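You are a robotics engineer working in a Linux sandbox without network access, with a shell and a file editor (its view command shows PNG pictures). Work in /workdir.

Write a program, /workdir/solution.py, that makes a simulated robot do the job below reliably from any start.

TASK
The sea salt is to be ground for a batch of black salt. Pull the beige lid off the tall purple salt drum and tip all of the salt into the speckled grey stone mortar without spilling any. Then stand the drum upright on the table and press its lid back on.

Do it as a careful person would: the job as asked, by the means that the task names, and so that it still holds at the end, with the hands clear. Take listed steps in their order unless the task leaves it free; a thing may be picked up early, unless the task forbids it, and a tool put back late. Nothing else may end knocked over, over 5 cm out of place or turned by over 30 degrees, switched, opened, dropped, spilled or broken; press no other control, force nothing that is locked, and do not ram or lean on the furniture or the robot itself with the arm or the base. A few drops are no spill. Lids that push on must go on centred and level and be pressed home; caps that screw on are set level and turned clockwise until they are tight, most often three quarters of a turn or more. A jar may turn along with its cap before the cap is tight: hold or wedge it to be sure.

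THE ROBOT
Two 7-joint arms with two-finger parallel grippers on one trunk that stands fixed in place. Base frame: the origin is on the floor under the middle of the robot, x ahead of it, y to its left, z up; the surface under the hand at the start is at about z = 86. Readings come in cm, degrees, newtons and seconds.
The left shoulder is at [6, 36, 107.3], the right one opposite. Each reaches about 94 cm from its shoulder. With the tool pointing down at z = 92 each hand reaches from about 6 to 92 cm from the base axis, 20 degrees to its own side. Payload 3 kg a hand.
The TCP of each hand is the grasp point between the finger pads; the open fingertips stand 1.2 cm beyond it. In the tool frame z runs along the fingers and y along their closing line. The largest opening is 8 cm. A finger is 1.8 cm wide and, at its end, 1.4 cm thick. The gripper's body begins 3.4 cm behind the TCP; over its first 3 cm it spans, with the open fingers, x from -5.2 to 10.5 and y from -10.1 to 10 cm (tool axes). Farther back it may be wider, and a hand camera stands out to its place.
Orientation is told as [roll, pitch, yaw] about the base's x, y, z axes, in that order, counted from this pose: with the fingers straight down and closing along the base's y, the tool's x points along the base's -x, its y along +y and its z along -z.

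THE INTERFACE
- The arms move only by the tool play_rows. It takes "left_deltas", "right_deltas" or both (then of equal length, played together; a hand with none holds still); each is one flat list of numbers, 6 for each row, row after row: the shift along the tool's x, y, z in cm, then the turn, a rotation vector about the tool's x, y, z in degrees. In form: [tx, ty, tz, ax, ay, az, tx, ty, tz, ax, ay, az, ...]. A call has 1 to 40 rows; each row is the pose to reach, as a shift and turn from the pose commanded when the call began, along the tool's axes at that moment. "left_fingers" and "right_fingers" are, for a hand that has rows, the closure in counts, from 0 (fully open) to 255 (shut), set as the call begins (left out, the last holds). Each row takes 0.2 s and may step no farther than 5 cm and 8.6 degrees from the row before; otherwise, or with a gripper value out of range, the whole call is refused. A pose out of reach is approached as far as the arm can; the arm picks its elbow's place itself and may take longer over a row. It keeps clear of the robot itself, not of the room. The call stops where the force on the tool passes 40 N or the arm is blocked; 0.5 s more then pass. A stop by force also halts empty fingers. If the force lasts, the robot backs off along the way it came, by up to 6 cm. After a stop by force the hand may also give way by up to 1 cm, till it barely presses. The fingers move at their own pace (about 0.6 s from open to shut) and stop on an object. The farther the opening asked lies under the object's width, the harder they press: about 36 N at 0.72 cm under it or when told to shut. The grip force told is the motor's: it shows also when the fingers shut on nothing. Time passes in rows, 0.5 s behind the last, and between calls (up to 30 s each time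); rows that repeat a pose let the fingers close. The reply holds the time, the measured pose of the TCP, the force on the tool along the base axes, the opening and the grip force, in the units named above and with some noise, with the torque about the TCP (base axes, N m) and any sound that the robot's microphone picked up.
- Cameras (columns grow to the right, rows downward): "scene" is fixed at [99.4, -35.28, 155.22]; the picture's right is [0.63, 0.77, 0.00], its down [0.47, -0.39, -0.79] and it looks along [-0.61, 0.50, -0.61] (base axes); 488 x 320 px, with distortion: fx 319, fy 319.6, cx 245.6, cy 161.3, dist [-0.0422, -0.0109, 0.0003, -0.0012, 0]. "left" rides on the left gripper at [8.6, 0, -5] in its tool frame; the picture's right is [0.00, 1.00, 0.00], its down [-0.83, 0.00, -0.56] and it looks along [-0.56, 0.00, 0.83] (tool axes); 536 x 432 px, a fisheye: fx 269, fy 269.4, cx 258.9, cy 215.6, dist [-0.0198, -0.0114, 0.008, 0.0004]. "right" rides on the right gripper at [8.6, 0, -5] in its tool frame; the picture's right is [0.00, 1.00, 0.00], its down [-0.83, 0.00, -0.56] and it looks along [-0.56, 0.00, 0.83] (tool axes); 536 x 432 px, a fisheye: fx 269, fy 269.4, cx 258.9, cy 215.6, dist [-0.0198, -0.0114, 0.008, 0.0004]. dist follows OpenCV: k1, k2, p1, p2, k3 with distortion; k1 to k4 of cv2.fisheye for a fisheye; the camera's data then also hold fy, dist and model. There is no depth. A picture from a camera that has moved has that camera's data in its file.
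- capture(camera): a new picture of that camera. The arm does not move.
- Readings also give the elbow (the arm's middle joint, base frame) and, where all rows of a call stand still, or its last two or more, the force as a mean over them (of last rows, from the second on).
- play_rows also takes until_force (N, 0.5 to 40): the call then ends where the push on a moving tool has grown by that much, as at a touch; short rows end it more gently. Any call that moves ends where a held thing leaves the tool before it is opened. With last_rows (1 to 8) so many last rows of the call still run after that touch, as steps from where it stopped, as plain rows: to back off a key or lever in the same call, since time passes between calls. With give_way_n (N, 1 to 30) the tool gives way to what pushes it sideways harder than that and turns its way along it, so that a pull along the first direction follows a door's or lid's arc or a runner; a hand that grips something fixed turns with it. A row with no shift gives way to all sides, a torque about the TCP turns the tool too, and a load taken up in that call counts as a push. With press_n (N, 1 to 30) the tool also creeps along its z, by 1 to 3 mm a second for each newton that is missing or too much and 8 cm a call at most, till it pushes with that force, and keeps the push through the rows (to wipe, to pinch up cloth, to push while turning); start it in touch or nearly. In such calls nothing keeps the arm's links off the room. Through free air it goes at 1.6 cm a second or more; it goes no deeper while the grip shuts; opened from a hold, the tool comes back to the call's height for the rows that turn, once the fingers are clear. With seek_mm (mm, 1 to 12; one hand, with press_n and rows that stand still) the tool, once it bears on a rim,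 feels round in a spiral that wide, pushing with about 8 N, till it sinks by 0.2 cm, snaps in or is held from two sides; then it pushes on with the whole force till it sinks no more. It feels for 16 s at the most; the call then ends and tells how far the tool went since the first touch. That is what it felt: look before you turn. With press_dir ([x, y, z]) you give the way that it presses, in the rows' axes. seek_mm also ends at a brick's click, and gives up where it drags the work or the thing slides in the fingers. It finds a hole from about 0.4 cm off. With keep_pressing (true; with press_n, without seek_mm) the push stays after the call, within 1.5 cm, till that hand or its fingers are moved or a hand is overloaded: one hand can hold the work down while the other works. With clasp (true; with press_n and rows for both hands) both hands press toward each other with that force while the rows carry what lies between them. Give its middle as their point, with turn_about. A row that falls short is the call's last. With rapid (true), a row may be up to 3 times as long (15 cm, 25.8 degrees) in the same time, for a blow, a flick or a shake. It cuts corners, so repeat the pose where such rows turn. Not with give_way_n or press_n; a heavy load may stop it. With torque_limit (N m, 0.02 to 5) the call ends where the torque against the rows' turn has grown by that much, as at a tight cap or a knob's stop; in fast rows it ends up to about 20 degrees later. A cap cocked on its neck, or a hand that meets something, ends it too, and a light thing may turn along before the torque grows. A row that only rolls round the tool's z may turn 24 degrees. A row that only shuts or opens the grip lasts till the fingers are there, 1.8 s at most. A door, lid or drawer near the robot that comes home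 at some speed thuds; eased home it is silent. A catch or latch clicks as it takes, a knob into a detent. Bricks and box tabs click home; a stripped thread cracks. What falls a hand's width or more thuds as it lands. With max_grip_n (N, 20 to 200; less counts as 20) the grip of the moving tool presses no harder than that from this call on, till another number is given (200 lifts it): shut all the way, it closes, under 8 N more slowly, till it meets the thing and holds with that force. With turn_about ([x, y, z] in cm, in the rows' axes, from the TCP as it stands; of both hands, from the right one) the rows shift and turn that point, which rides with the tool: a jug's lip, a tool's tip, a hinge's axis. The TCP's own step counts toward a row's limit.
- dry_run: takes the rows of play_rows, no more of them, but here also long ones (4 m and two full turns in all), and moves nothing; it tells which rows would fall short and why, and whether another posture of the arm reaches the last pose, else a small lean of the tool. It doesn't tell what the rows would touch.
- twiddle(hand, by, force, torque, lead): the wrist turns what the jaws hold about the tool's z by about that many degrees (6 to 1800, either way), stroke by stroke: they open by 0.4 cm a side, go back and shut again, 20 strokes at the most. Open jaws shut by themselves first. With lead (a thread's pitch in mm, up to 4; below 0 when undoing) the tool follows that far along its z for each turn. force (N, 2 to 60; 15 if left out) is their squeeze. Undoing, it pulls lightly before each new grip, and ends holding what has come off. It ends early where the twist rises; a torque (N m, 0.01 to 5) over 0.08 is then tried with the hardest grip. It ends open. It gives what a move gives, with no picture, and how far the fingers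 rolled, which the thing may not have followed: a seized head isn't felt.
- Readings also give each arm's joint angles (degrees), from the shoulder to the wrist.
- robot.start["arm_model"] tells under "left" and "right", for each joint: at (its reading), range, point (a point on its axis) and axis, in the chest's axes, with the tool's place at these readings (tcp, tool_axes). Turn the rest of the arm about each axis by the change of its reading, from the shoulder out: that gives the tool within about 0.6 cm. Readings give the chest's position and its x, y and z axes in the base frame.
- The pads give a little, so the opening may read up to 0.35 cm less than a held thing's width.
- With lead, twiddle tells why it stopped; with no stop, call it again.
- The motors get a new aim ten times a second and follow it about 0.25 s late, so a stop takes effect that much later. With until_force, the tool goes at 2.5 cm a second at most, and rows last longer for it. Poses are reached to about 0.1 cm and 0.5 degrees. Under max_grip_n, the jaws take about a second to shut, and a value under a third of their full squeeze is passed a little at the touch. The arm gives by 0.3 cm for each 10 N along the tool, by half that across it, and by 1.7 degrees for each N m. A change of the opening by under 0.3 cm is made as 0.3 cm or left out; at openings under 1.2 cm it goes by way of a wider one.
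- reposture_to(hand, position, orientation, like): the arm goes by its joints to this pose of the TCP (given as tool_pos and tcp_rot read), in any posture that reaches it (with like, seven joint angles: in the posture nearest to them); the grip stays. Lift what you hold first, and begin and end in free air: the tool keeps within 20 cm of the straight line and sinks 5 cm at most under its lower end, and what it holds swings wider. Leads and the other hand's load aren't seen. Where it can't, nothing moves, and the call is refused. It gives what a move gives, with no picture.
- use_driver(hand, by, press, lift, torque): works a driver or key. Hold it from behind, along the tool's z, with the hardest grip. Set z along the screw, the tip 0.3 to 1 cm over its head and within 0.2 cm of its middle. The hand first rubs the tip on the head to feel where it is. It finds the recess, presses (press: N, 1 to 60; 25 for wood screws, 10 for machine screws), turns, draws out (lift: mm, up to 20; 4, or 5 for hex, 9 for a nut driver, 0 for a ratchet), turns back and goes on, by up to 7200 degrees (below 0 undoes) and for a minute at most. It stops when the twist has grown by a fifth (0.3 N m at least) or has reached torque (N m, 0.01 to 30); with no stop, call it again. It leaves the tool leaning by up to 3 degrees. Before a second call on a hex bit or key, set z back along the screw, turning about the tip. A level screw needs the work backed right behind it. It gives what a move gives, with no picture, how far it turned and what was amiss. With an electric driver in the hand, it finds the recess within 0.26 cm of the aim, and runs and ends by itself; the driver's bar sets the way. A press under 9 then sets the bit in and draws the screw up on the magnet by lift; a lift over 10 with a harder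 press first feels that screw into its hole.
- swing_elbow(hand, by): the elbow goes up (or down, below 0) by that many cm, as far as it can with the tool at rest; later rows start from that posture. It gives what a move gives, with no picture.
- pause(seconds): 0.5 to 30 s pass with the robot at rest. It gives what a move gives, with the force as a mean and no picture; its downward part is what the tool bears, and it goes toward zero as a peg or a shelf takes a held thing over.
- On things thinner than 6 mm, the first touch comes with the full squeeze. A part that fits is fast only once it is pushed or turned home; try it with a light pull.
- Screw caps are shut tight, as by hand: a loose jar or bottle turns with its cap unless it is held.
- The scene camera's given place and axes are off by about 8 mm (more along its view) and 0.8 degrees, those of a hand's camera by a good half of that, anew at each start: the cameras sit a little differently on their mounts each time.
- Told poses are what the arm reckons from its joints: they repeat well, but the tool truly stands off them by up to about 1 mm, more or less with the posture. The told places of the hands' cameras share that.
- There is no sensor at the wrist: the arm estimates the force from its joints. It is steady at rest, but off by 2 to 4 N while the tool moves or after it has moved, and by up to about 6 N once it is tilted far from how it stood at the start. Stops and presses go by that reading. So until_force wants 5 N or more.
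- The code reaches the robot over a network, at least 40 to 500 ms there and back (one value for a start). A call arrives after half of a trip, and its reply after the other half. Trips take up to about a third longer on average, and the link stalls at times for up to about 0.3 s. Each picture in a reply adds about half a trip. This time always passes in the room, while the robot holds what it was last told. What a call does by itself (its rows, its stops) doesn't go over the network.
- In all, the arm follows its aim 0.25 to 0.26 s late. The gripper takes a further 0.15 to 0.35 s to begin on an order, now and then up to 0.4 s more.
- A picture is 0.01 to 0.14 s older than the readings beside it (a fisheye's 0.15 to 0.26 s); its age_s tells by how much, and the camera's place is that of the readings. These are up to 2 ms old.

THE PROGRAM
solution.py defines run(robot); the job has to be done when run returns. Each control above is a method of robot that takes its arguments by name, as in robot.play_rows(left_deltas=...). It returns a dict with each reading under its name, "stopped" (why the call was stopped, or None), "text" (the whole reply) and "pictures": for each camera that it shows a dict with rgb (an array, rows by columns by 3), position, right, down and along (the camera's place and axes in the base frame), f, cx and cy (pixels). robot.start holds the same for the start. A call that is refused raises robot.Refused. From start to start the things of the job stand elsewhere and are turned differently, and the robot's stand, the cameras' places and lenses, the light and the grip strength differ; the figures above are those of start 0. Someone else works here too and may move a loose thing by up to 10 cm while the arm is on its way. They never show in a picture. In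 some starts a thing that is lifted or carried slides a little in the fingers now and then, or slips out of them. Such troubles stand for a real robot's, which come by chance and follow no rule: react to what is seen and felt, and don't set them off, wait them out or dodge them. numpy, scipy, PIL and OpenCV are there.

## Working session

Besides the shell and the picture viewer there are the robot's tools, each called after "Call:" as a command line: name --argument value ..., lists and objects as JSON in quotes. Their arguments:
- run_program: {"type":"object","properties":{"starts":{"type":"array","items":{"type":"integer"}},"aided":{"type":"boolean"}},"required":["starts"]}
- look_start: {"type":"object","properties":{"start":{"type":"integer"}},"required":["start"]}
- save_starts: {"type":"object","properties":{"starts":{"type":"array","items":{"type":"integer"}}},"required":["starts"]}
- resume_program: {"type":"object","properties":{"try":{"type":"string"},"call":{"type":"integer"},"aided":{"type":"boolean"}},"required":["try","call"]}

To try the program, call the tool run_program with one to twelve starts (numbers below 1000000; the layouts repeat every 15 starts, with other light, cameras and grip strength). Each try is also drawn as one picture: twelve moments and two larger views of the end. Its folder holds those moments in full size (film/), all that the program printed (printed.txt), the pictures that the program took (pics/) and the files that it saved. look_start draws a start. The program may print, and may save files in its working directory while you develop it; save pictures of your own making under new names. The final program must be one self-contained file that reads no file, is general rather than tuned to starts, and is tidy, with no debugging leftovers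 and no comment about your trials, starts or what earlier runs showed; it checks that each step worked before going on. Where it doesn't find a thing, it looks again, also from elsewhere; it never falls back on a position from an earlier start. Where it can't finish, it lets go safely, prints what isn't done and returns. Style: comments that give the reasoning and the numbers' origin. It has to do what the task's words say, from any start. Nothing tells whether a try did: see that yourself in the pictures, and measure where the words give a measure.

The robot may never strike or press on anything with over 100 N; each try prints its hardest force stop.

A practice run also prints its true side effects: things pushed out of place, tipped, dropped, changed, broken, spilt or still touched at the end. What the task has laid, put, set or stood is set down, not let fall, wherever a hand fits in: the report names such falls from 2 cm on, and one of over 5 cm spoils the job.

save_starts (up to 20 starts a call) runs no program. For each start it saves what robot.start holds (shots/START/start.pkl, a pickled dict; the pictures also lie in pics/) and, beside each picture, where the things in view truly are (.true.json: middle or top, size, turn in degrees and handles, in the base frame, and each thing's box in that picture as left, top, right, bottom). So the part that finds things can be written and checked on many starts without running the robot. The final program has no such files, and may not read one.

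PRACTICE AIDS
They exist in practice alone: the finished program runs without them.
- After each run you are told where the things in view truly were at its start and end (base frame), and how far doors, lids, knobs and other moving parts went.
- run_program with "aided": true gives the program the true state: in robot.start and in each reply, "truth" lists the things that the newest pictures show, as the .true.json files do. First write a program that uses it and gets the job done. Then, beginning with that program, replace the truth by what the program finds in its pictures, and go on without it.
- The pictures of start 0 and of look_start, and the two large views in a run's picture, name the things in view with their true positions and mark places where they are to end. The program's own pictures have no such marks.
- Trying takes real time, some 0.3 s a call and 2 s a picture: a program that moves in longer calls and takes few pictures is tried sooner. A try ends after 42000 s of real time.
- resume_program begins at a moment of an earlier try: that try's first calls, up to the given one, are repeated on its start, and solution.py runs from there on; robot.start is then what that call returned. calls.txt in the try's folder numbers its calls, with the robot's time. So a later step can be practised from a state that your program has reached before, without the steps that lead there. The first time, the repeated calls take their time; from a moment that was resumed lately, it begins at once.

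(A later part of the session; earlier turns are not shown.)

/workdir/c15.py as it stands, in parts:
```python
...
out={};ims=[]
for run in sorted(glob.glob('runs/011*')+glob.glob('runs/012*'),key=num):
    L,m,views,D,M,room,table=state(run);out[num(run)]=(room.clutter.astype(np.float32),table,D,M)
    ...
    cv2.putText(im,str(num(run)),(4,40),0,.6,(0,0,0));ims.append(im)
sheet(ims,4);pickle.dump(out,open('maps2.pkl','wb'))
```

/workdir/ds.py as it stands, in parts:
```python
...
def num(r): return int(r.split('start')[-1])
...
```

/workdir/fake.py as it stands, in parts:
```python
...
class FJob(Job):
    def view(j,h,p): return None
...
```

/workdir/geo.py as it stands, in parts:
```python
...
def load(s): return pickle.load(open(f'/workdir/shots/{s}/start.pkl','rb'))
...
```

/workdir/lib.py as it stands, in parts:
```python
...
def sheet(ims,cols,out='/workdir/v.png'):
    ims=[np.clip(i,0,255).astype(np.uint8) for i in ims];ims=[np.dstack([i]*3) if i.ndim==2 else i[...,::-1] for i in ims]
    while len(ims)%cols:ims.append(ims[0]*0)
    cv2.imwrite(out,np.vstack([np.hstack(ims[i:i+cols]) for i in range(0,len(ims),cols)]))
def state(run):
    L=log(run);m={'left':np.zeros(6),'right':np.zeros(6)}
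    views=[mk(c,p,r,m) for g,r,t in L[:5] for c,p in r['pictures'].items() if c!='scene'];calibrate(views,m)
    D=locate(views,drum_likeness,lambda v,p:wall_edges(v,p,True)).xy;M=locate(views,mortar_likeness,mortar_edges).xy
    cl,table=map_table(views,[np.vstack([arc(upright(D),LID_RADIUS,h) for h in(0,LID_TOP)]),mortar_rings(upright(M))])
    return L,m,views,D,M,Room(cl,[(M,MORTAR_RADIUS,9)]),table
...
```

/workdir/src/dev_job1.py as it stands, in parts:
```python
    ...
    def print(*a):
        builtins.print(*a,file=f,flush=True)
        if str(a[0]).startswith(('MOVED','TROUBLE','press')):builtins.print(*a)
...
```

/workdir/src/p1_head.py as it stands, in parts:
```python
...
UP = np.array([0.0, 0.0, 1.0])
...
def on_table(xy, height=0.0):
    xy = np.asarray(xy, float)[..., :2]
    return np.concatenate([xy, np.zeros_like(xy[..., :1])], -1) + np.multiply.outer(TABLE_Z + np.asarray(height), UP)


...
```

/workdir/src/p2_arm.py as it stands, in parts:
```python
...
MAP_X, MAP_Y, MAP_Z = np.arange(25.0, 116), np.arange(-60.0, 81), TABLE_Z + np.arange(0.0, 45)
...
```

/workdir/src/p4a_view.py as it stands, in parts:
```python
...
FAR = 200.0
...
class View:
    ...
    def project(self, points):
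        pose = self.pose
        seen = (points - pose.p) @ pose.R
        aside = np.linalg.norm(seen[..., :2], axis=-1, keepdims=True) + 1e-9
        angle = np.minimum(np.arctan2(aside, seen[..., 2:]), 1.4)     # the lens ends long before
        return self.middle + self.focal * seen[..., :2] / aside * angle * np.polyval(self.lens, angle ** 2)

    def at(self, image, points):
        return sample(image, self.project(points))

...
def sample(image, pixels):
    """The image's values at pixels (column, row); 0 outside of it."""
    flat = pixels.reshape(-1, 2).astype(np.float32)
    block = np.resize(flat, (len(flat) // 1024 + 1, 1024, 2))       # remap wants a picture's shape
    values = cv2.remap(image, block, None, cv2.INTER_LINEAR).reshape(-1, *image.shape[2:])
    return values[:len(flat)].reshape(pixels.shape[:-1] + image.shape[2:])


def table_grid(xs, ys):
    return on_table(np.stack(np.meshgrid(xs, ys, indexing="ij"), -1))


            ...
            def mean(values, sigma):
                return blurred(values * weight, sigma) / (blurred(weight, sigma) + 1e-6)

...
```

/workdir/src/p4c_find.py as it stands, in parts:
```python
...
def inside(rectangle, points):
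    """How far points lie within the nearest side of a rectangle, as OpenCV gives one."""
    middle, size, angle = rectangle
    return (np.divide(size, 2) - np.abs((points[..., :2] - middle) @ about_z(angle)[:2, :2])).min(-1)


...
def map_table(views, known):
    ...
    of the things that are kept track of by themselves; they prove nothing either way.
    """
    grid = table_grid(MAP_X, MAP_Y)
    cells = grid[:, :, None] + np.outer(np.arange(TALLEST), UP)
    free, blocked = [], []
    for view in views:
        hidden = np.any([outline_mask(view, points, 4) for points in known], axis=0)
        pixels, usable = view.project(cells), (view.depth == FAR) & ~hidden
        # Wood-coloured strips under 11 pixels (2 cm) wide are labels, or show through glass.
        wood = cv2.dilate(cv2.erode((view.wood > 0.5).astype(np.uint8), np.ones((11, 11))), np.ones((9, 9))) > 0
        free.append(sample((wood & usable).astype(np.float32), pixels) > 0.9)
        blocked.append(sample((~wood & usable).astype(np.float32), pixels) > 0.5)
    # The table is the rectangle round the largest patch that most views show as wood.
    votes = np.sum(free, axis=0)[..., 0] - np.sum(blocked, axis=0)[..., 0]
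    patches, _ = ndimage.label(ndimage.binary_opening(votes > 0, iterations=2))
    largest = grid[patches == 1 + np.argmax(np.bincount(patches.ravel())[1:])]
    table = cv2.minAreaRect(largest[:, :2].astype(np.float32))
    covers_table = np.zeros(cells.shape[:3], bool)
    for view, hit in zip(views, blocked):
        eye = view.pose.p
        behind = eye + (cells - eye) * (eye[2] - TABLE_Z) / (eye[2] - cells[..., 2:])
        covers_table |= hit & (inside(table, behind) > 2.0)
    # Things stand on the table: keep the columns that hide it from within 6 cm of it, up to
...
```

```bash
cd /workdir && cat ds.py; for n in 34 37 35; do echo == $n; cat runs/012_start$n/detail.txt | cut -c1-260 | head -30; cat runs/012_start$n/printed.txt; done
```

```text
import pickle,glob,numpy as np
RUNS=sorted(glob.glob('/workdir/runs/00[678]_start*'),key=lambda r:int(r.split('start')[-1]))
def log(r): return pickle.load(open(r+'/log.pkl','rb'))
def num(r): return int(r.split('start')[-1])
def survey(L):
    out=[];th={}
    for tag,r,t in L:
        if tag in('start','survey'):
            th={**t,**th}
            out+=[(c,p,r) for c,p in r['pictures'].items() if c!='scene']
    return out,th
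== 34
   5.0 #1 survey [right] drum [95.1, 9.8, 92.8] 0 mortar [81.3, 34.8, 90.5] 0 gaps 8.01 8.01
  12.7 #2 survey [left] drum [95.1, 9.8, 92.8] 0 lid [95.1, 9.8, 99.6] 0 mortar [81.3, 34.8, 90.5] 0 gaps 8.01 8.01
  21.7 #3 survey [left] drum [95.1, 9.8, 92.8] 0 lid [95.1, 9.8, 99.6] 0 mortar [81.3, 34.8, 90.5] 0 gaps 8.01 8.01
  27.1 #4 survey [right] drum [95.1, 9.8, 92.8] 0 lid [95.1, 9.8, 99.6] 0 mortar [81.3, 34.8, 90.5] 0 gaps 8.01 8.01
  31.1 survey calibrate 0.8s 0.172
  31.1 survey locate 0.5s ([94.98  9.76] 0.658 0.767)
  31.1 survey locate 0.9s ([81.31 34.92] 0.696 0.892)
  31.1 take_drum plan_stations 1.6s (([64. 10.] -65.000 P[-8.   -0.    0.25]r[-127.28   -0.   -127.28] [ 37.36   4.26 -35.04 136.88 113.11  74.67  37.07] [ 7.45 36.24 13.44 60.69 26.87 88.3  81.76]) ([61. 25.] -65.000 P[-8.   -0.    0.25]r[-127.28   -0.   -127
  31.1 take_drum plan_fetch 1.2s (0.186 left P[-11.52  -0.     6.95]r[-155.88   -0.    -90.  ] 0.000 [  46.29   42.1   -38.53   80.9    -1.94    7.37 -149.07] ([64. 10.] -65.000 P[-8.   -0.    0.25]r[-127.28   -0.   -127.28] [ 37.36   4.26 -35.04 136.88 113.11
  50.3 #5 take_drum/grasp [left] drum [95.1, 9.8, 92.8] 0 lid [95.1, 9.8, 99.6] 0 mortar [81.3, 34.8, 90.5] 0 gaps 8.01 8.01
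  52.0 #6 take_drum/grasp [right] drum [95.1, 9.8, 92.8] 0 lid [95.1, 9.8, 99.6] 0 mortar [81.3, 34.8, 90.5] 0 gaps 8.01 8.01
  52.0 take_drum/grasp/find_drum fit 0.0s (P[94.95  9.7  86.  ]r[0. 0. 0.] 0.584)
  52.0 take_drum/grasp/find_mortar locate 0.1s ([81.26 35.05] 0.587 0.929)
  60.5 #7 take_drum/grasp [left] drum [95.1, 9.8, 92.8] 0 lid [95.1, 9.8, 99.6] 0 mortar [81.3, 34.8, 90.5] 0 gaps 8.01 8.01
  60.5 take_drum/grasp/find_drum fit 0.0s (P[94.47  9.51 86.  ]r[0. 0. 0.] 0.014)
  67.7 #8 survey [right] drum [95.1, 9.8, 92.8] 0 lid [95.1, 9.8, 99.6] 0 mortar [81.3, 34.8, 90.5] 0 gaps 8.01 8.01
  82.3 #9 survey [left] drum [95.1, 9.8, 92.8] 0 lid [95.1, 9.8, 99.6] 0 mortar [81.3, 34.8, 90.5] 0 gaps 8.01 8.01
  87.5 #10 survey [left] drum [95.1, 9.8, 92.8] 0 lid [95.1, 9.8, 99.6] 0 mortar [81.3, 34.8, 90.5] 0 gaps 8.01 8.01
  93.0 #11 survey [right] drum [95.1, 9.8, 92.8] 0 lid [95.1, 9.8, 99.6] 0 mortar [81.3, 34.8, 90.5] 0 gaps 8.01 8.01
  97.3 survey calibrate 1.4s 0.185
  97.3 survey locate 0.3s ([94.91  9.78] 0.640 0.718)
  97.3 survey locate 0.6s ([81.26 34.78] 0.856 0.920)
  97.3 take_drum plan_stations 1.2s (([64. 10.] -65.000 P[-8.   -0.    0.25]r[-127.28   -0.   -127.28] [ 37.36   4.26 -35.04 136.88 113.11  74.67  37.07] [ 7.45 36.24 13.44 60.69 26.87 88.3  81.76]) ([58. 22.] -65.000 P[-8.   -0.    0.25]r[-127.28   -0.   -127
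  97.3 take_drum plan_fetch 1.1s (0.498 left P[-11.52  -0.     6.95]r[-155.88   -0.    -90.  ] 0.000 [  46.44   41.98  -38.64   81.16   -1.96    7.27 -149.06] ([64. 10.] -65.000 P[-8.   -0.    0.25]r[-127.28   -0.   -127.28] [ 37.36   4.26 -35.04 136.88 113.11
 116.1 #12 take_drum/grasp [left] drum [95.1, 9.8, 92.8] 0 lid [95.1, 9.8, 99.6] 0 mortar [81.3, 34.8, 90.5] 0 gaps 8.01 8.01
 117.8 #13 take_drum/grasp [right] drum [95.1, 9.8, 92.8] 0 lid [95.1, 9.8, 99.6] 0 mortar [81.3, 34.8, 90.5] 0 gaps 8.01 8.01
 117.8 take_drum/grasp/find_drum fit 0.0s (P[94.92  9.69 86.  ]r[0. 0. 0.] 0.567)
 117.8 take_drum/grasp/find_mortar locate 0.1s ([81.19 35.13] 0.547 0.944)
 126.2 #14 take_drum/grasp [left] drum [95.1, 9.8, 92.8] 0 lid [95.1, 9.8, 99.6] 0 mortar [81.3, 34.8, 90.5] 0 gaps 8.01 8.01
 126.2 take_drum/grasp/find_drum fit 0.0s (P[94.39  8.09 86.  ]r[0. 0. 0.] 0.029)
Trouble: the drum doesn't stand where it stood.
Trouble: the drum doesn't stand where it stood.
Not done: tip all the salt into the mortar.
== 37
   5.8 #1 survey [right] drum [86.5, 9.7, 92.8] 0 lid [86.5, 9.7, 99.6] 0 mortar [69.0, 9.8, 90.5] 0 gaps 8.01 8.01
  11.9 #2 survey [left] drum [86.5, 9.7, 92.8] 0 lid [86.5, 9.7, 99.6] 0 mortar [69.0, 9.8, 90.5] 0 gaps 8.01 8.01
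  19.6 #3 survey [left] drum [86.5, 9.7, 92.8] 0 lid [86.5, 9.7, 99.6] 0 mortar [69.0, 9.8, 90.5] 0 gaps 8.01 8.01
  24.4 #4 survey [right] drum [86.5, 9.7, 92.8] 0 lid [86.5, 9.7, 99.6] 0 mortar [69.0, 9.8, 90.5] 0 gaps 8.01 8.01
  28.7 survey calibrate 0.8s 0.229
  28.7 survey locate 0.6s ([86.49  9.41] 0.679 0.752)
  28.7 survey locate 0.9s ([68.97  9.56] 0.859 0.911)
  28.7 take_drum plan_stations 2.5s (([52. 10.] -65.000 P[-8.   -0.    0.25]r[-127.28   -0.   -127.28] [ 49.46 -21.14 -44.73 157.05 108.72  60.31  29.11] [ 29.14  10.58 -10.45  97.75  37.48  78.99  74.01]) ([52. -5.] -65.000 P[-8.   -0.    0.25]r[-127.28   -0.
  28.7 take_drum plan_fetch 1.6s None
  38.3 #5 survey [right] drum [86.5, 9.7, 92.8] 0 lid [86.5, 9.7, 99.6] 0 mortar [69.0, 9.8, 90.5] 0 gaps 8.01 8.01
  43.6 #6 survey [left] drum [86.5, 9.7, 92.8] 0 lid [86.5, 9.7, 99.6] 0 mortar [69.0, 9.8, 90.5] 0 gaps 8.01 8.01
  48.4 #7 survey [left] drum [86.5, 9.7, 92.8] 0 lid [86.5, 9.7, 99.6] 0 mortar [69.0, 9.8, 90.5] 0 gaps 8.01 8.01
  53.4 #8 survey [right] drum [86.5, 9.7, 92.8] 0 lid [86.5, 9.7, 99.6] 0 mortar [69.0, 9.8, 90.5] 0 gaps 8.01 8.01
  58.0 survey calibrate 1.3s 0.252
  58.0 survey locate 0.3s ([86.44  9.45] 0.725 0.736)
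  58.0 survey locate 0.5s ([68.94  9.52] 0.942 0.913)
  58.0 take_drum plan_stations 2.2s (([52. 10.] -65.000 P[-8.   -0.    0.25]r[-127.28   -0.   -127.28] [ 49.46 -21.14 -44.73 157.05 108.72  60.31  29.11] [ 29.14  10.58 -10.45  97.75  37.48  78.99  74.01]) ([52. -5.] -65.000 P[-8.   -0.    0.25]r[-127.28   -0.
  58.0 take_drum plan_fetch 1.4s (0.375 left P[-11.52  -0.     6.95]r[-155.88   -0.    -90.  ] -60.000 [-4.36 28.46 16.74 84.96 60.72 42.03 89.4 ] ([52. 10.] -65.000 P[-8.   -0.    0.25]r[-127.28   -0.   -127.28] [ 49.46 -21.14 -44.73 157.05 108.72  60.31  29.
  70.7 #9 take_drum/grasp [left] drum [86.5, 9.7, 92.8] 0 lid [86.5, 9.7, 99.6] 0 mortar [69.0, 9.8, 90.5] 0 gaps 8.01 8.01
  72.1 #10 take_drum/grasp [right] drum [86.5, 9.7, 92.8] 0 lid [86.5, 9.7, 99.6] 0 mortar [69.0, 9.8, 90.5] 0 gaps 8.01 8.01
  72.1 take_drum/grasp/find_drum fit 0.0s (P[86.4   9.72 86.  ]r[0. 0. 0.] 0.625)
  72.1 take_drum/grasp/find_mortar locate 0.1s ([68.9  9.6] 0.807 0.872)
  80.2 #11 take_drum/grasp [left] drum [86.5, 9.7, 92.8] 0 lid [86.5, 9.7, 99.6] 0 mortar [69.0, 9.8, 90.5] 0 gaps 8.01 8.01
  80.2 take_drum/grasp/find_drum fit 0.0s (P[86.15  9.72 86.  ]r[0. 0. 0.] 0.075)
Trouble: neither hand has room to take the drum.
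Trouble: the drum doesn't stand where it stood.
Not done: tip all the salt into the mortar.
== 35
   4.6 #1 survey [right] drum [85.7, 4.4, 92.8] 0 mortar [60.3, 24.8, 90.5] 0 gaps 8.0 8.0
  11.0 #2 survey [left] drum [85.7, 4.4, 92.8] 0 lid [85.7, 4.4, 99.6] 0 mortar [60.3, 24.8, 90.5] 0 gaps 8.0 8.0
  18.3 #3 survey [left] drum [85.7, 4.4, 92.8] 0 lid [85.7, 4.4, 99.6] 0 mortar [60.3, 24.8, 90.5] 0 gaps 8.0 8.0
  23.2 #4 survey [right] drum [85.7, 4.4, 92.8] 0 lid [85.7, 4.4, 99.6] 0 mortar [60.3, 24.8, 90.5] 0 gaps 8.0 8.0
  26.9 survey calibrate 0.8s 0.207
  26.9 survey locate 0.5s ([85.77  4.37] 0.878 0.787)
  26.9 survey locate 0.9s ([60.36 24.69] 0.863 0.938)
  26.9 take_drum plan_stations 3.2s (([52. -2.] -65.000 P[-8.   -0.    0.25]r[-127.28   -0.   -127.28] [ 75.04 -14.97 -50.38 150.27 129.76  53.97  20.55] [  5.52   5.48   2.59 103.29  33.26  83.89  65.72]) ([46. 31.] -80.000 P[-8.   -0.    0.25]r[-127.28   -0.
  26.9 take_drum plan_fetch 0.3s (0.885 left P[-7.92 -0.    1.61]r[-135.85   -0.   -118.09] -65.000 [ 12.93  35.05  -5.95  87.2  104.17  59.66  57.42] ([52. -2.] -65.000 P[-8.   -0.    0.25]r[-127.28   -0.   -127.28] [ 75.04 -14.97 -50.38 150.27 129.76  53.97 
  39.6 #5 take_drum/grasp [left] drum [85.7, 4.4, 92.8] 0 lid [85.7, 4.4, 99.6] 0 mortar [60.3, 24.8, 90.5] 0 gaps 8.0 8.0
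  41.1 #6 take_drum/grasp [right] drum [85.7, 4.4, 92.8] 0 lid [85.7, 4.4, 99.6] 0 mortar [60.3, 24.8, 90.5] 0 gaps 8.0 8.0
  41.1 take_drum/grasp/find_drum fit 0.0s (P[85.71  4.35 86.  ]r[0. 0. 0.] 0.664)
  41.1 take_drum/grasp/find_mortar locate 0.2s ([75.69 12.54] 0.001 0.042)
  49.2 #7 take_drum/grasp [left] drum [85.7, 4.4, 92.8] 0 lid [85.7, 4.4, 99.6] 0 mortar [60.3, 24.8, 90.5] 0 gaps 8.0 8.0
  49.2 take_drum/grasp/find_drum fit 0.0s (P[85.57  4.51 86.  ]r[0. 0. 0.] 0.641)
  62.7 #8 take_drum/stand_drum/check_grip [left] drum [52.1, -2.0, 103.7] 5 in left [-1.77 -0.07  0.81] lid [52.4, -2.5, 110.5] 5 mortar [60.3, 24.8, 90.5] 0 gaps 6.34 8.0
  62.7 take_drum/stand_drum/check_grip measure_grip 0.1s (P[-8.6  -0.    1.18]r[-131.37   -0.   -123.05] 0.496)
  67.2 take_drum/stand_drum/move/play play_rows stopped in row 9 (left hand): the force on the tool changed by as much as was asked; the c  [-1.   0.9 -2.3] [1.4 0.3 0. ]
  75.8 #9 take_drum/grasp [left] drum [52.1, -2.0, 92.8] 0 lid [52.1, -2.0, 99.6] 0 mortar [60.3, 24.8, 90.5] 0 gaps 8.0 8.0
  77.3 #10 take_drum/grasp [right] drum [52.1, -2.0, 92.8] 0 lid [52.1, -2.0, 99.6] 0 mortar [60.3, 24.8, 90.5] 0 gaps 8.0 8.0
  77.3 take_drum/grasp/find_drum fit 0.0s (P[52.22 -2.15 86.  ]r[0. 0. 0.] 0.631)
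  77.3 take_drum/grasp/find_mortar locate 0.2s ([60.22 24.83] 0.571 0.000)
  85.4 #11 take_drum/grasp [left] drum [52.1, -2.0, 92.8] 0 lid [52.1, -2.0, 99.6] 0 mortar [60.3, 24.8, 90.5] 0 gaps 8.0 8.0
  85.4 take_drum/grasp/find_drum fit 0.0s (P[51.96 -1.75 86.  ]r[0. 0. 0.] 0.665)
 101.9 pull_lid/move/play play_rows None heard: pop [-0.1  0.9 -2.7] [ 1.4  0.  -3.3]
 104.3 #12 empty_drum/peek/check_lid [right] drum [52.1, -1.9, 93.5] 1 lid [55.0, -8.4, 102.5] 0 in right [ 0.   -0.01 -0.11] mortar [60.3, 24.8, 90.5] 0 gaps 6.34 6.94
 104.3 empty_drum/peek/check_lid measure_lid 0.0s (P[-0.05  0.14 -0.17]r[ 78.91 123.86  26.2 ] 0.863)
 104.3 empty_drum/peek fit 0.0s (P[52.3  -1.99 86.8 ]r[0. 0. 0.] 0.875)
 104.3 empty_drum/peek salt_share 0.0s 0.498
 104.3 empty_drum/pour plan_wait 0.1s (0 (0.794 0 -106.000 -30.000))
Trouble: the drum doesn't come to stand on the table.
The salt is in the mortar, and the drum stands shut.
```

```bash
cd /workdir && cat > c16.py <<'E'
from lib import *
ims=[]
for run in sys.argv[1:]:
    L,m,views,D,M,room,table=state(run)
    H=(room.clutter<0).sum(-1);g=table_grid(MAP_X,MAP_Y)
    near=(np.linalg.norm(g[...,:2]-D,axis=-1)<12)&(H>0)
    print(run,D,M,near.sum(),H[near].max() if near.any() else 0)
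    for v in views:
        im=v.rgb.copy()
        for (i,j) in np.argwhere(near):
            for k in range(0,H[i,j],2):
                p=v.project(g[i,j]+k*UP);cv2.circle(im,(int(p[0]),int(p[1])),0,(0,255,0),1)
        c=v.project(on_table(D,7)).astype(int);im=np.pad(im,((100,100),(100,100),(0,0)))[c[1]:c[1]+200,c[0]:c[0]+200]
        if im.shape[:2]!=(200,200): im=np.zeros((200,200,3))
        ims.append(cv2.resize(im,None,fx=1.4,fy=1.4))
sheet(ims,6)
E
python3 c16.py runs/012_start34 runs/012_start37
```

```text
runs/012_start34 [94.98  9.76] [81.31 34.92] 57 20
runs/012_start37 [86.49  9.41] [68.97  9.56] 39 9
```

View /workdir/v.png

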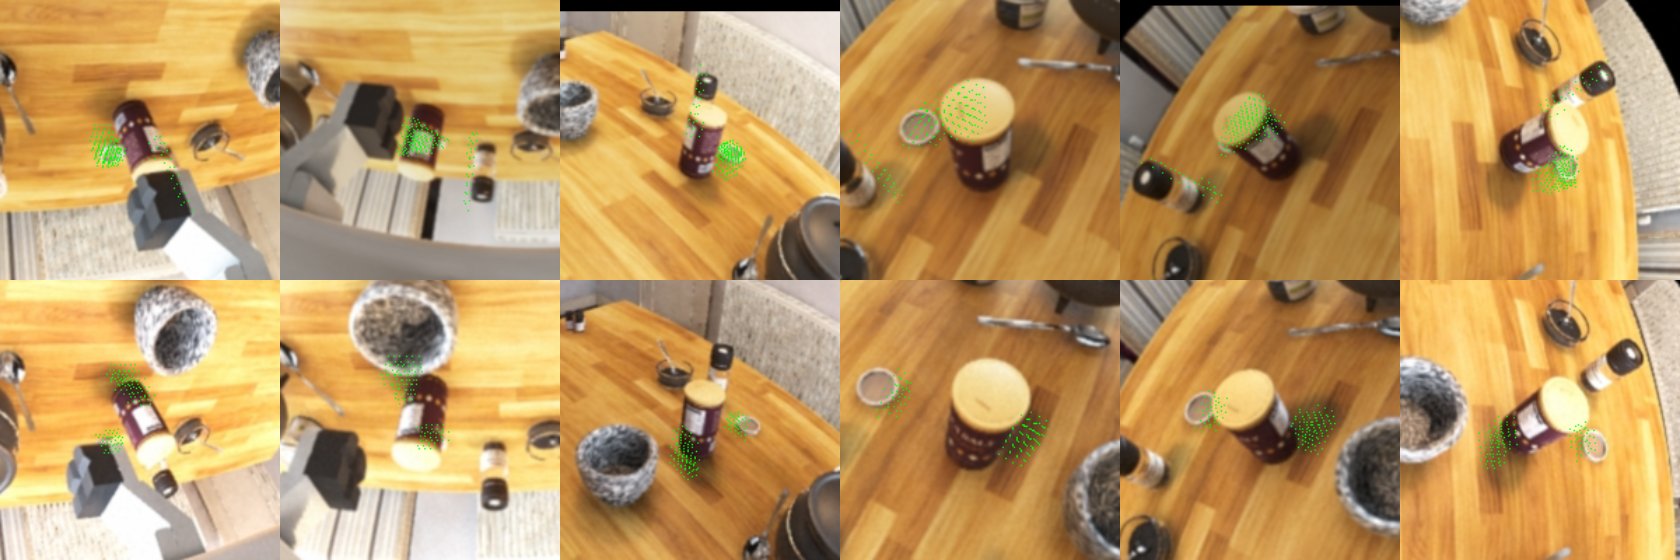

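```bash
cd /workdir && cat runs/012_start35/detail.txt | cut -c1-260 | sed -n 30,70p
```

```text
 104.3 empty_drum/pour plan_wait 0.1s (0 (0.794 0 -106.000 -30.000))
 117.5 #13 empty_drum/pour/aim_pour/check_grip [left] drum [71.2, 35.1, 102.8] 60 in left [-0.74  0.06  0.42] lid [58.0, -14.7, 102.5] 0 in right [-0.03  0.01 -0.14] mortar [60.3, 24.8, 90.5] 0 gaps 6.34 6.94
 117.5 empty_drum/pour/aim_pour/check_grip measure_grip 0.1s (P[-7.6   0.    0.28]r[-126.97   -0.   -127.59] 0.779)
 117.5 empty_drum/pour/aim_pour/find_mortar locate 0.1s ([60.26 24.61] 0.887 0.931)
 122.5 #14 empty_drum/pour/aim_pour/check_grip [left] drum [66.8, 30.8, 100.2] 85 in left [-0.75 -0.03  0.5 ] lid [58.0, -14.7, 102.5] 0 in right [-0.03  0.01 -0.14] mortar [60.3, 24.8, 90.5] 0 gaps 6.34 6.94
 122.5 empty_drum/pour/aim_pour/check_grip measure_grip 0.1s (P[-7.62  0.    0.36]r[127.16  -0.   127.39] 0.635)
 122.5 empty_drum/pour/aim_pour/find_mortar locate 0.1s ([60.24 24.92] 0.870 0.495)
 150.6 #15 empty_drum/stand_drum/check_grip [left] drum [52.1, -1.8, 104.4] 0 in left [-0.69 -0.16  0.46] lid [58.0, -14.7, 102.5] 0 in right [-0.03  0.01 -0.14] mortar [60.3, 24.8, 90.5] 0 gaps 6.3 6.94
 150.6 empty_drum/stand_drum/check_grip measure_grip 0.1s (P[-7.56 -0.    0.34]r[-127.26    0.   -127.29] 0.656)
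 154.0 empty_drum/stand_drum/move/play play_rows stopped in row 3 (left hand): the force on the tool changed by as much as was asked; the c  [-1.4  2.1 -1.5] [ 1.8  0.9 -2.2]
 155.1 empty_drum/stand_drum/move/play play_rows stopped in row 2 (left hand): the force on the tool changed by as much as was asked; the c  [-1.   1.4 -2.1] [ 1.5  0.6 -2.4]
 156.2 empty_drum/stand_drum/move/play play_rows stopped in row 2 (left hand): the force on the tool changed by as much as was asked; the c  [-0.4  1.9 -2.2] [ 1.   0.9 -2.3]
 159.3 #16 put_in_order/stand_drum/check_grip [left] drum [52.1, -1.8, 102.9] 0 in left [-2.17 -0.11  0.49] lid [58.0, -14.7, 102.5] 0 in right [-0.03  0.01 -0.14] mortar [60.3, 24.8, 90.5] 0 gaps 6.3 6.94
 159.3 put_in_order/stand_drum/check_grip measure_grip 0.1s (P[-9.07 -0.    0.45]r[-127.5    -0.   -127.06] 0.704)
 163.8 put_in_order/stand_drum/move/play play_rows stopped in row 9 (left hand): the force on the tool changed by as much as was asked; the c  [-0.8  0.7 -0.8] [ 0.3 -0.7 -2.1]
 166.5 #17 put_in_order/shut_drum/peek/check_lid [right] drum [52.1, -1.8, 92.8] 0 lid [55.0, -8.5, 102.6] 0 in right [ 0.05 -0.07 -0.18] mortar [60.3, 24.8, 90.5] 0 gaps 6.3 6.94
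 166.5 put_in_order/shut_drum/peek/check_lid measure_lid 0.0s (P[-0.04  0.13 -0.14]r[ 78.38 123.03  26.81] 0.846)
 166.5 put_in_order/shut_drum/peek fit 0.0s (P[52.29 -1.81 86.1 ]r[0. 0. 0.] 0.874)
 166.5 put_in_order/shut_drum/peek salt_share 0.0s 0.000
 169.9 #18 put_in_order/shut_drum/press_lid/check_lid [right] drum [52.1, -1.8, 92.8] 0 lid [52.1, -1.9, 101.3] 0 in right [-0.   -0.04 -0.22] mortar [60.3, 24.8, 90.5] 0 gaps 6.3 6.94
 169.9 put_in_order/shut_drum/press_lid/check_lid measure_lid 0.0s (P[-0.05  0.18 -0.15]r[ 78.56 123.31  26.6 ] 0.913)
 180.5 put_in_order/shut_drum/press_lid/move/play play_rows None heard: snap [ 0.7  1.5 -4.3] [-2.2  3.8 15.7]
 195.4 #19 survey [right] drum [52.0, -1.7, 92.8] 0 lid [52.0, -1.7, 99.6] 0 mortar [60.3, 24.8, 90.5] 0 gaps 8.0 8.0
 202.4 #20 survey [left] drum [52.0, -1.7, 92.8] 0 lid [52.0, -1.7, 99.6] 0 mortar [60.3, 24.8, 90.5] 0 gaps 8.0 8.0
 207.0 #21 survey [left] drum [52.0, -1.7, 92.8] 0 lid [52.0, -1.7, 99.6] 0 mortar [60.3, 24.8, 90.5] 0 gaps 8.0 8.0
 212.1 #22 survey [right] drum [52.0, -1.7, 92.8] 0 lid [52.0, -1.7, 99.6] 0 mortar [60.3, 24.8, 90.5] 0 gaps 8.0 8.0
 216.1 survey calibrate 1.3s 0.248
 216.1 survey locate 0.3s ([52.31 -1.78] 0.659 0.751)
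 216.1 survey locate 0.5s ([60.21 24.7 ] 0.874 0.941)
 216.1 take_drum plan_stations 0.3s (([52.31 -1.78] -65.000 P[-8.   -0.    0.25]r[-127.28   -0.   -127.28] [ 73.96 -14.35 -49.82 150.04 129.28  54.56  21.22] [  7.75   6.08   0.43 102.52  33.46  84.02  65.82]))
 223.4 #23 take_drum/grasp [left] drum [52.0, -1.7, 92.8] 0 lid [52.0, -1.7, 99.6] 0 mortar [60.3, 24.8, 90.5] 0 gaps 8.0 8.0
 224.9 #24 take_drum/grasp [right] drum [52.0, -1.7, 92.8] 0 lid [52.0, -1.7, 99.6] 0 mortar [60.3, 24.8, 90.5] 0 gaps 8.0 8.0
 224.9 take_drum/grasp/find_drum fit 0.0s (P[52.12 -1.78 86.  ]r[0. 0. 0.] 0.595)
 224.9 take_drum/grasp/find_mortar locate 0.2s ([60.14 24.76] 0.606 0.000)
 233.0 #25 take_drum/grasp [left] drum [52.0, -1.7, 92.8] 0 lid [52.0, -1.7, 99.6] 0 mortar [60.3, 24.8, 90.5] 0 gaps 8.0 8.0
 233.0 take_drum/grasp/find_drum fit 0.0s (P[51.84 -1.43 86.  ]r[0. 0. 0.] 0.653)
 249.2 pull_lid/move/play play_rows None heard: pop [-0.1  1.8 -2.7] [-0.4  0.  -3.2]
 251.6 #26 empty_drum/peek/check_lid [right] drum [52.0, -1.7, 92.8] 0 lid [55.0, -8.2, 102.6] 0 in right [-0.03  0.03 -0.27] mortar [60.3, 24.8, 90.5] 0 gaps 6.3 6.94
 251.6 empty_drum/peek/check_lid measure_lid 0.0s (P[-0.06  0.17 -0.27]r[ 78.07 122.54  27.17] 0.832)
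 251.6 empty_drum/peek fit 0.0s (P[52.26 -1.75 86.16]r[0. 0. 0.] 0.855)
 251.6 empty_drum/peek salt_share 0.0s 0.000
```

```bash
cd /workdir && for r in runs/011_start31 runs/012_start*; do echo "== $r"; grep -E "in left" $r/detail.txt | sed -E 's/^ *([0-9.]+) #[0-9]+ ([a-z_\/]+) \[left\] drum \[[^]]*\] ([0-9]+) in left (\[[^]]*\]).*/\1 t\3 \4/' | tr '\n' ';'; echo;  grep -E "in right" $r/detail.txt | sed -E 's/^ *([0-9.]+) #[0-9]+ .* ([0-9]+) in right (\[[^]]*\]).*/\1 t\2 \3/' | tr '\n' ';'; echo; done | tr -s ' '; python3 - <<'E'
import json,glob
print([ (x['name'],x.get('size'),x.get('centre')) for x in json.load(open(glob.glob('/workdir/shots/0/pics/*scene*.true.json')[0]))] if True else 0)
E
```

```text
== runs/011_start31
59.1 t0 [-1.2 -0.04 0.37];119.1 t60 [-1.26 -0.04 0.51];124.0 t85 [-1.24 0.03 0.46];150.1 t1 [-1.26 0.02 0.47];
105.4 t0 [ 0.04 -0.01 -0.22];119.1 t0 [ 0.06 -0.01 -0.23];124.0 t0 [ 0.05 -0.01 -0.22];150.1 t0 [ 0.07 0. -0.21];165.2 t0 [ 0.02 -0.04 -0.22];167.4 t0 [ 0.02 -0.04 -0.22];170.6 t0 [ 0.03 -0.04 -0.24];
== runs/012_start32
70.8 t0 [-1.24 -0.03 0.46];132.4 t61 [-1.72 0.05 0.53];138.3 t85 [-1.68 0. 0.54];168.0 t4 [-1.81 -0.02 0.82];
118.4 t0 [-0.04 -0.01 -0.17];132.4 t0 [-0.01 -0.01 -0.21];138.3 t0 [-0.01 -0.01 -0.2 ];168.0 t0 [-0.01 -0. -0.2 ];182.5 t1 [-0.07 -0.04 -0.23];185.7 t1 [-0.07 -0.04 -0.23];190.1 t1 [-0.08 -0.07 -0.22];
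== runs/012_start33
52.1 t0 [-1.19 -0.07 0.3 ];103.6 t60 [-1.22 -0. 0.41];108.5 t85 [-1.23 0.02 0.39];133.9 t0 [-1.39 -0.06 0.45];
93.2 t0 [ 0.13 -0.06 -0.08];103.6 t0 [ 0.21 -0.03 -0.06];108.5 t0 [ 0.21 -0.03 -0.06];133.9 t0 [ 0.14 -0.04 -0.11];145.9 t0 [ 0.19 0.02 -0.07];148.0 t0 [ 0.2 0.02 -0.08];151.2 t0 [ 0.13 -0.06 -0.04];
== runs/012_start34


== runs/012_start35
62.7 t5 [-1.77 -0.07 0.81];117.5 t60 [-0.74 0.06 0.42];122.5 t85 [-0.75 -0.03 0.5 ];150.6 t0 [-0.69 -0.16 0.46];159.3 t0 [-2.17 -0.11 0.49];
104.3 t0 [ 0. -0.01 -0.11];117.5 t0 [-0.03 0.01 -0.14];122.5 t0 [-0.03 0.01 -0.14];150.6 t0 [-0.03 0.01 -0.14];159.3 t0 [-0.03 0.01 -0.14];166.5 t0 [ 0.05 -0.07 -0.18];169.9 t0 [-0. -0.04 -0.22];251.6 t0 [-0.03 0.03 -0.27];254.0 t0 [-0.03 0.03 -0.27];257.6 t0 [-0.01 -0.05 -0.27];
== runs/012_start36
57.0 t0 [-1.19 0.01 0.55];117.3 t56 [-1.23 -0.03 0.64];122.0 t85 [-1.2 0.03 0.69];147.6 t2 [-1.49 0.02 0.82];
103.8 t0 [ 0.02 -0.03 -0.16];117.3 t0 [ 0.04 -0.04 -0.14];122.0 t0 [ 0.04 -0.04 -0.14];147.6 t0 [ 0.04 -0.03 -0.14];162.3 t0 [ 0.01 0.04 -0.13];164.3 t0 [ 0.01 0.04 -0.13];167.5 t0 [ 0.08 -0. -0.17];
== runs/012_start37


== runs/012_start38
56.5 t0 [-1.19 -0.1 0.36];109.2 t60 [-1.28 -0.09 0.52];113.9 t85 [-1.38 -0.05 0.52];142.3 t1 [-1.19 -0.27 0.47];
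95.6 t1 [ 0.07 0.02 -0.1 ];109.2 t1 [ 0.14 0.01 -0.13];113.9 t1 [ 0.13 0. -0.14];142.3 t1 [ 0.13 0. -0.13];154.0 t1 [ 0.11 0. -0.16];156.0 t1 [ 0.11 0. -0.16];159.2 t1 [ 0.1 -0.01 -0.12];
== runs/012_start39
81.9 t60 [-3.58 0.06 0.42];87.1 t85 [-3.53 0.04 0.44];117.2 t0 [-3.63 0.06 0.34];
68.6 t0 [ 0.21 0.05 -0.11];81.9 t0 [ 0.22 0.01 -0.09];87.1 t0 [ 0.22 0.02 -0.09];117.2 t0 [ 0.21 0.02 -0.08];130.4 t0 [ 0.13 0.03 -0.16];132.9 t0 [ 0.13 0.03 -0.15];136.6 t0 [ 0.18 0.02 -0.17];
== runs/012_start40
56.1 t0 [-1.2 0. 0.54];109.0 t60 [-1.2 -0. 0.65];113.7 t85 [-1.13 -0.04 0.6 ];140.3 t0 [-1.16 0.04 0.56];
97.3 t1 [-0.06 0.01 -0.17];109.0 t1 [-0.03 0.08 -0.21];113.7 t1 [-0.1 0.05 -0.26];140.3 t1 [-0.07 -0.04 -0.23];151.8 t1 [-0.03 0.07 -0.23];153.7 t1 [-0.03 0.07 -0.23];156.7 t1 [-0.03 -0.01 -0.24];
== runs/012_start41
61.3 t0 [-2.47 -0.02 0.14];119.1 t60 [-1.18 0.14 0.49];123.9 t85 [-1.18 0.18 0.47];152.0 t0 [-1.18 0.21 0.38];
105.7 t0 [ 0.15 -0. -0.13];119.1 t0 [ 0.14 0. -0.18];123.9 t0 [ 0.14 0. -0.18];152.0 t0 [ 0.14 0. -0.18];163.9 t0 [ 0.15 0.03 -0.15];166.0 t0 [ 0.15 0.03 -0.15];169.3 t0 [ 0.1 0.01 -0.1 ];
== runs/012_start42
55.1 t0 [-1.19 -0.06 0.75];109.4 t60 [-1.29 -0.04 0.59];114.2 t85 [-1.2 -0.04 0.68];138.7 t0 [-1.38 -0.06 0.75];
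98.6 t0 [-0.13 -0.01 -0.22];109.4 t0 [-0.19 0.07 -0.27];114.2 t0 [-0.19 0.07 -0.27];138.7 t0 [-0.17 -0.03 -0.25];151.7 t0 [-0.09 0.02 -0.29];153.8 t0 [-0.09 0.02 -0.29];157.3 t0 [-0.12 0.05 -0.28];
== runs/012_start43
64.6 t1 [-2.5 -0.04 1.16];123.9 t60 [-1.23 -0.09 0.53];129.1 t85 [-1.3 -0. 0.55];154.7 t0 [-1.24 -0.09 0.62];
110.4 t0 [ 0.08 -0.16 -0.17];123.9 t1 [ 0.09 -0.03 -0.27];129.1 t1 [ 0.08 -0.04 -0.28];154.7 t1 [ 0.09 -0.03 -0.27];171.0 t1 [ 0.07 -0.1 -0.25];173.6 t1 [ 0.07 -0.1 -0.25];177.1 t1 [ 0.15 -0.11 -0.2 ];Traceback (most recent call last):
  File "<stdin>", line 2, in <module>
TypeError: string indices must be integers, not 'str'
```

```bash
cd /workdir && python3 - <<'E'
from lib import *
import json
d=json.load(open(glob.glob('/workdir/shots/0/pics/*scene*.true.json')[0]));d=d if isinstance(d,list) else [v for v in d.values() if isinstance(v,list)][0]
for x in d: print({k:x[k] for k in x if k in('name','size','centre')})
L,m,views,D,M,room,table=state('runs/012_start37')
H=(room.clutter<0).sum(-1);g=table_grid(MAP_X,MAP_Y)
near=(np.linalg.norm(g[...,:2]-D,axis=-1)<8)&(H>0);c=g[near].mean(0);print(c,g[near][:,:2].min(0),g[near][:,:2].max(0))
ims=[]
for v in views:
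    for h in(0,4): print(h,v.at(v.rgb,c+h*UP),round(float(v.at(v.wood,c+h*UP)),2),end=' ; ')
    print()
    q=v.project(c).astype(int)
    ims.append(cv2.resize(np.pad(v.rgb,((70,70),(70,70),(0,0)))[q[1]:q[1]+140,q[0]:q[0]+140],None,fx=1.6,fy=1.6))
for v in views:
    q=v.project(c).astype(int)
    ims.append(cv2.resize(np.pad(v.wood*255*(0.6+0.4*(v.depth==FAR)),70)[q[1]:q[1]+140,q[0]:q[0]+140],None,fx=1.6,fy=1.6))
sheet(ims,6)
E
```

```text
{'name': 'salt drum', 'centre': [60.8, 11.5, 92.8], 'size': [6.6, 6.6, 13.6]}
{'name': 'mortar', 'centre': [57.4, 27.7, 90.5], 'size': [13.0, 12.7, 9.0]}
{'name': 'oak table', 'size': [174.0, 84.0]}
{'name': 'cauldron handle', 'centre': [75.5, -23.8, 99.3]}
{'name': 'salt drum lid', 'centre': [60.8, 11.5, 99.6], 'size': [7.1, 6.9, 0.7]}
{'name': 'cauldron lid', 'centre': [79.6, -27.5, 104.0], 'size': [15.6, 15.6, 4.0]}
{'name': 'iron cauldron', 'centre': [79.6, -27.5, 94.3], 'size': [19.3, 18.0, 16.6]}
[81.5   6.73 86.  ] [80.  4.] [83.  9.]
0 [163.19 103.82  57.  ] 0.89 ; 4 [61.79 32.05 31.3 ] 0.0 ; 
0 [88.31 83.72 78.27] 0.0 ; 4 [154.77 112.18  57.59] 1.0 ; 
0 [103.03  63.12  35.48] 0.51 ; 4 [38.57 19.12 16.55] 0.0 ; 
0 [79.91 53.51 33.34] 0.25 ; 4 [98.6  67.01 43.64] 0.3 ; 
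0 [81.89 55.08 32.91] 0.34 ; 4 [86.46 59.31 35.54] 0.39 ; 
0 [148.07  93.9   53.3 ] 0.76 ; 4 [140.2  102.2   59.11] 0.83 ; 
```

View /workdir/v.png

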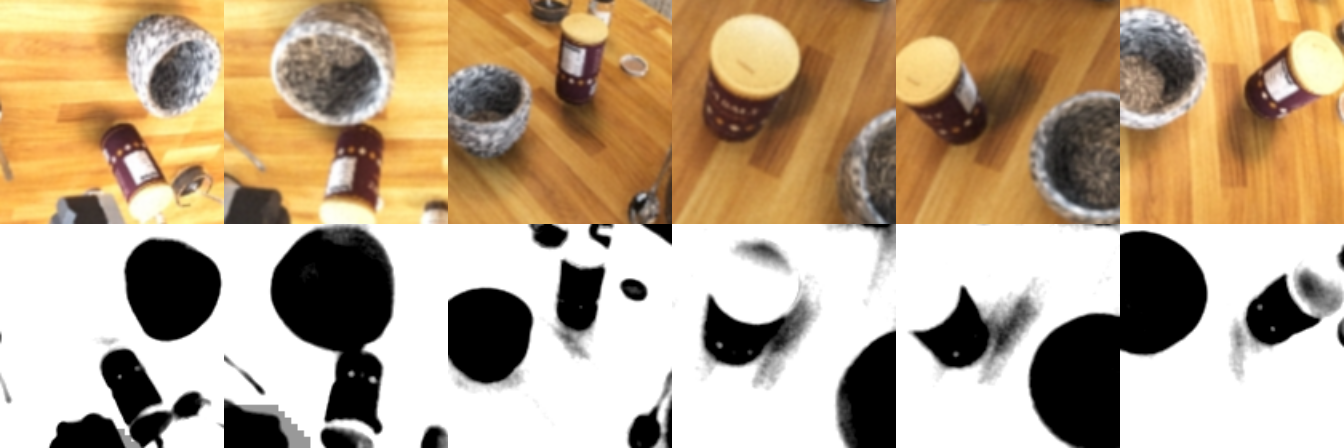

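```bash
cd /workdir && sed -i 's/wood = cv2.dilate(cv2.erode((view.wood > 0.5).astype(np.uint8), np.ones((11, 11)))/wood = cv2.dilate(cv2.erode((view.wood > 0.2).astype(np.uint8), np.ones((11, 11)))/' src/p4c_find.py && cp maps2.pkl maps2_old.pkl && cat > c17.py <<'E'
from lib import *
old=pickle.load(open('maps2_old.pkl','rb'));out={};ims=[]
for run in sorted(glob.glob('runs/011*')+glob.glob('runs/012*'),key=num):
    L,m,views,D,M,room,table=state(run);out[num(run)]=(room.clutter.astype(np.float32),table,D,M)
    H=(room.clutter<0).sum(-1);H0=(old[num(run)][0]<0).sum(-1);g=table_grid(MAP_X,MAP_Y)
    im=np.dstack([200-H*7]*3).astype(np.uint8);im[H==0]=255;im[inside(table,g)<0]=(200,200,255);im[H0-H>1]=(255,180,0);im[H0-H>4]=(255,0,0);im[H-H0>2]=(0,200,0)
    im=cv2.resize(im,None,fx=2.5,fy=2.5,interpolation=cv2.INTER_NEAREST)
    for c,r in((D,3.3),(M,6.5)):cv2.circle(im,(int((c[1]+60.5)*2.5),int((c[0]-24.5)*2.5)),int(r*2.5),(0,0,0))
    cv2.putText(im,str(num(run)),(4,40),0,.6,(0,0,0));ims.append(im)
sheet(ims,4);pickle.dump(out,open('maps2.pkl','wb'))
E
python3 c17.py
```

```text
(no output)
```

View /workdir/v.png

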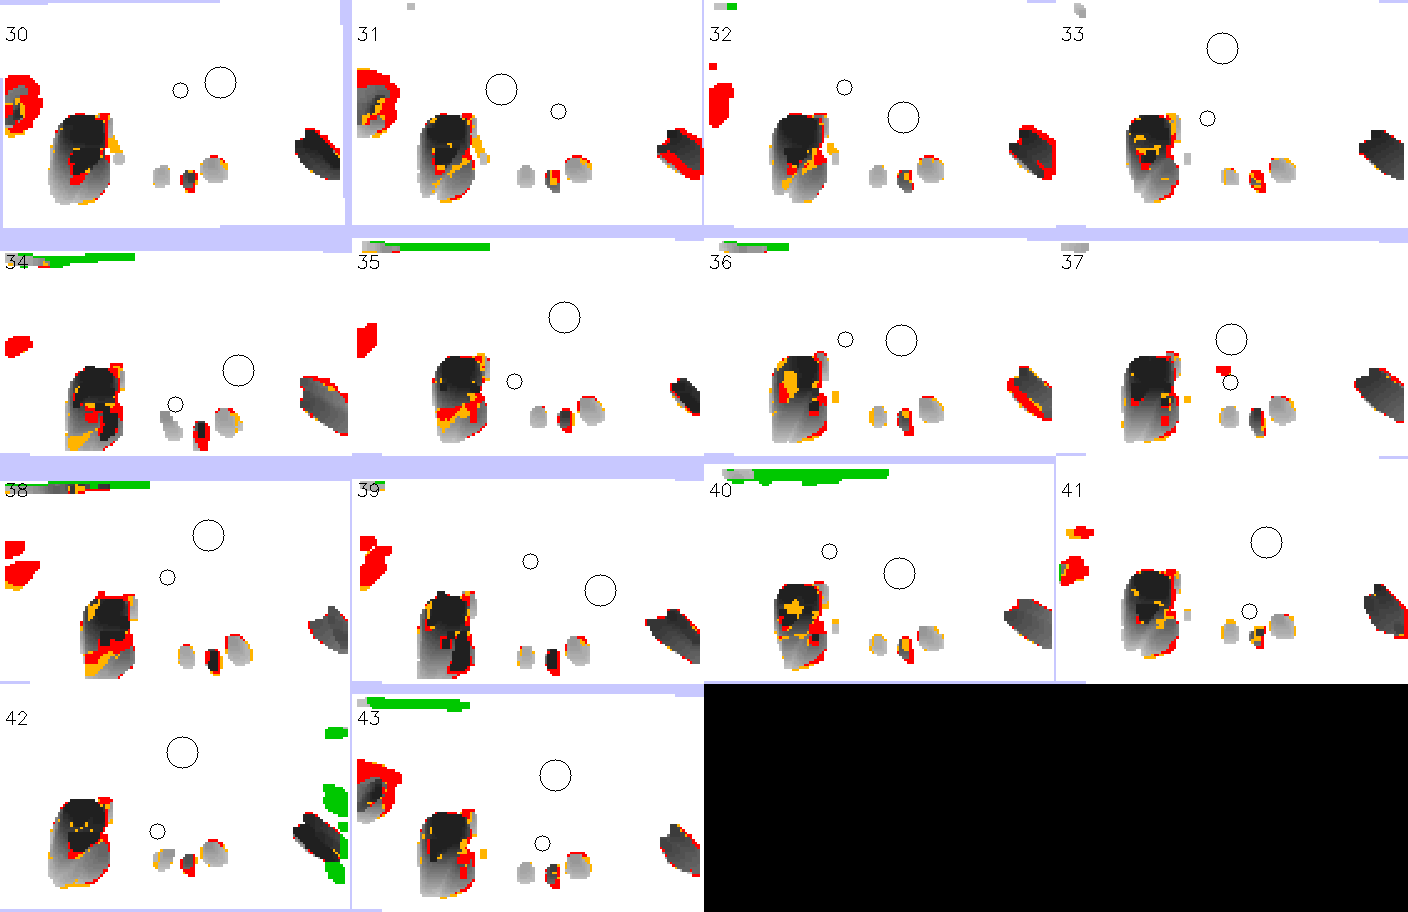

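```bash
cd /workdir && python3 - <<'E'
s=open('src/p4c_find.py').read()
old=s[s.index("        # Wood-coloured strips under 11"):s.index("    # The table is the rectangle")]
new='''        # Wood-coloured strips under 11 pixels (2 cm) wide are labels, or show through glass.
        # Dark staves in the shade read 0.2 to 0.5; such a pixel proves nothing either.
        wood, maybe_wood = (cv2.dilate(cv2.erode(np.uint8(view.wood > least), np.ones((11, 11))), np.ones((9, 9))) > 0
                            for least in (0.5, 0.1))
        free.append(sample((wood & usable).astype(np.float32), pixels) > 0.9)
        blocked.append(sample((~maybe_wood & usable).astype(np.float32), pixels) > 0.5)
'''
open('src/p4c_find.py','w').write(s.replace(old,new))
E
python3 c17.py
```

```text
(no output)
```

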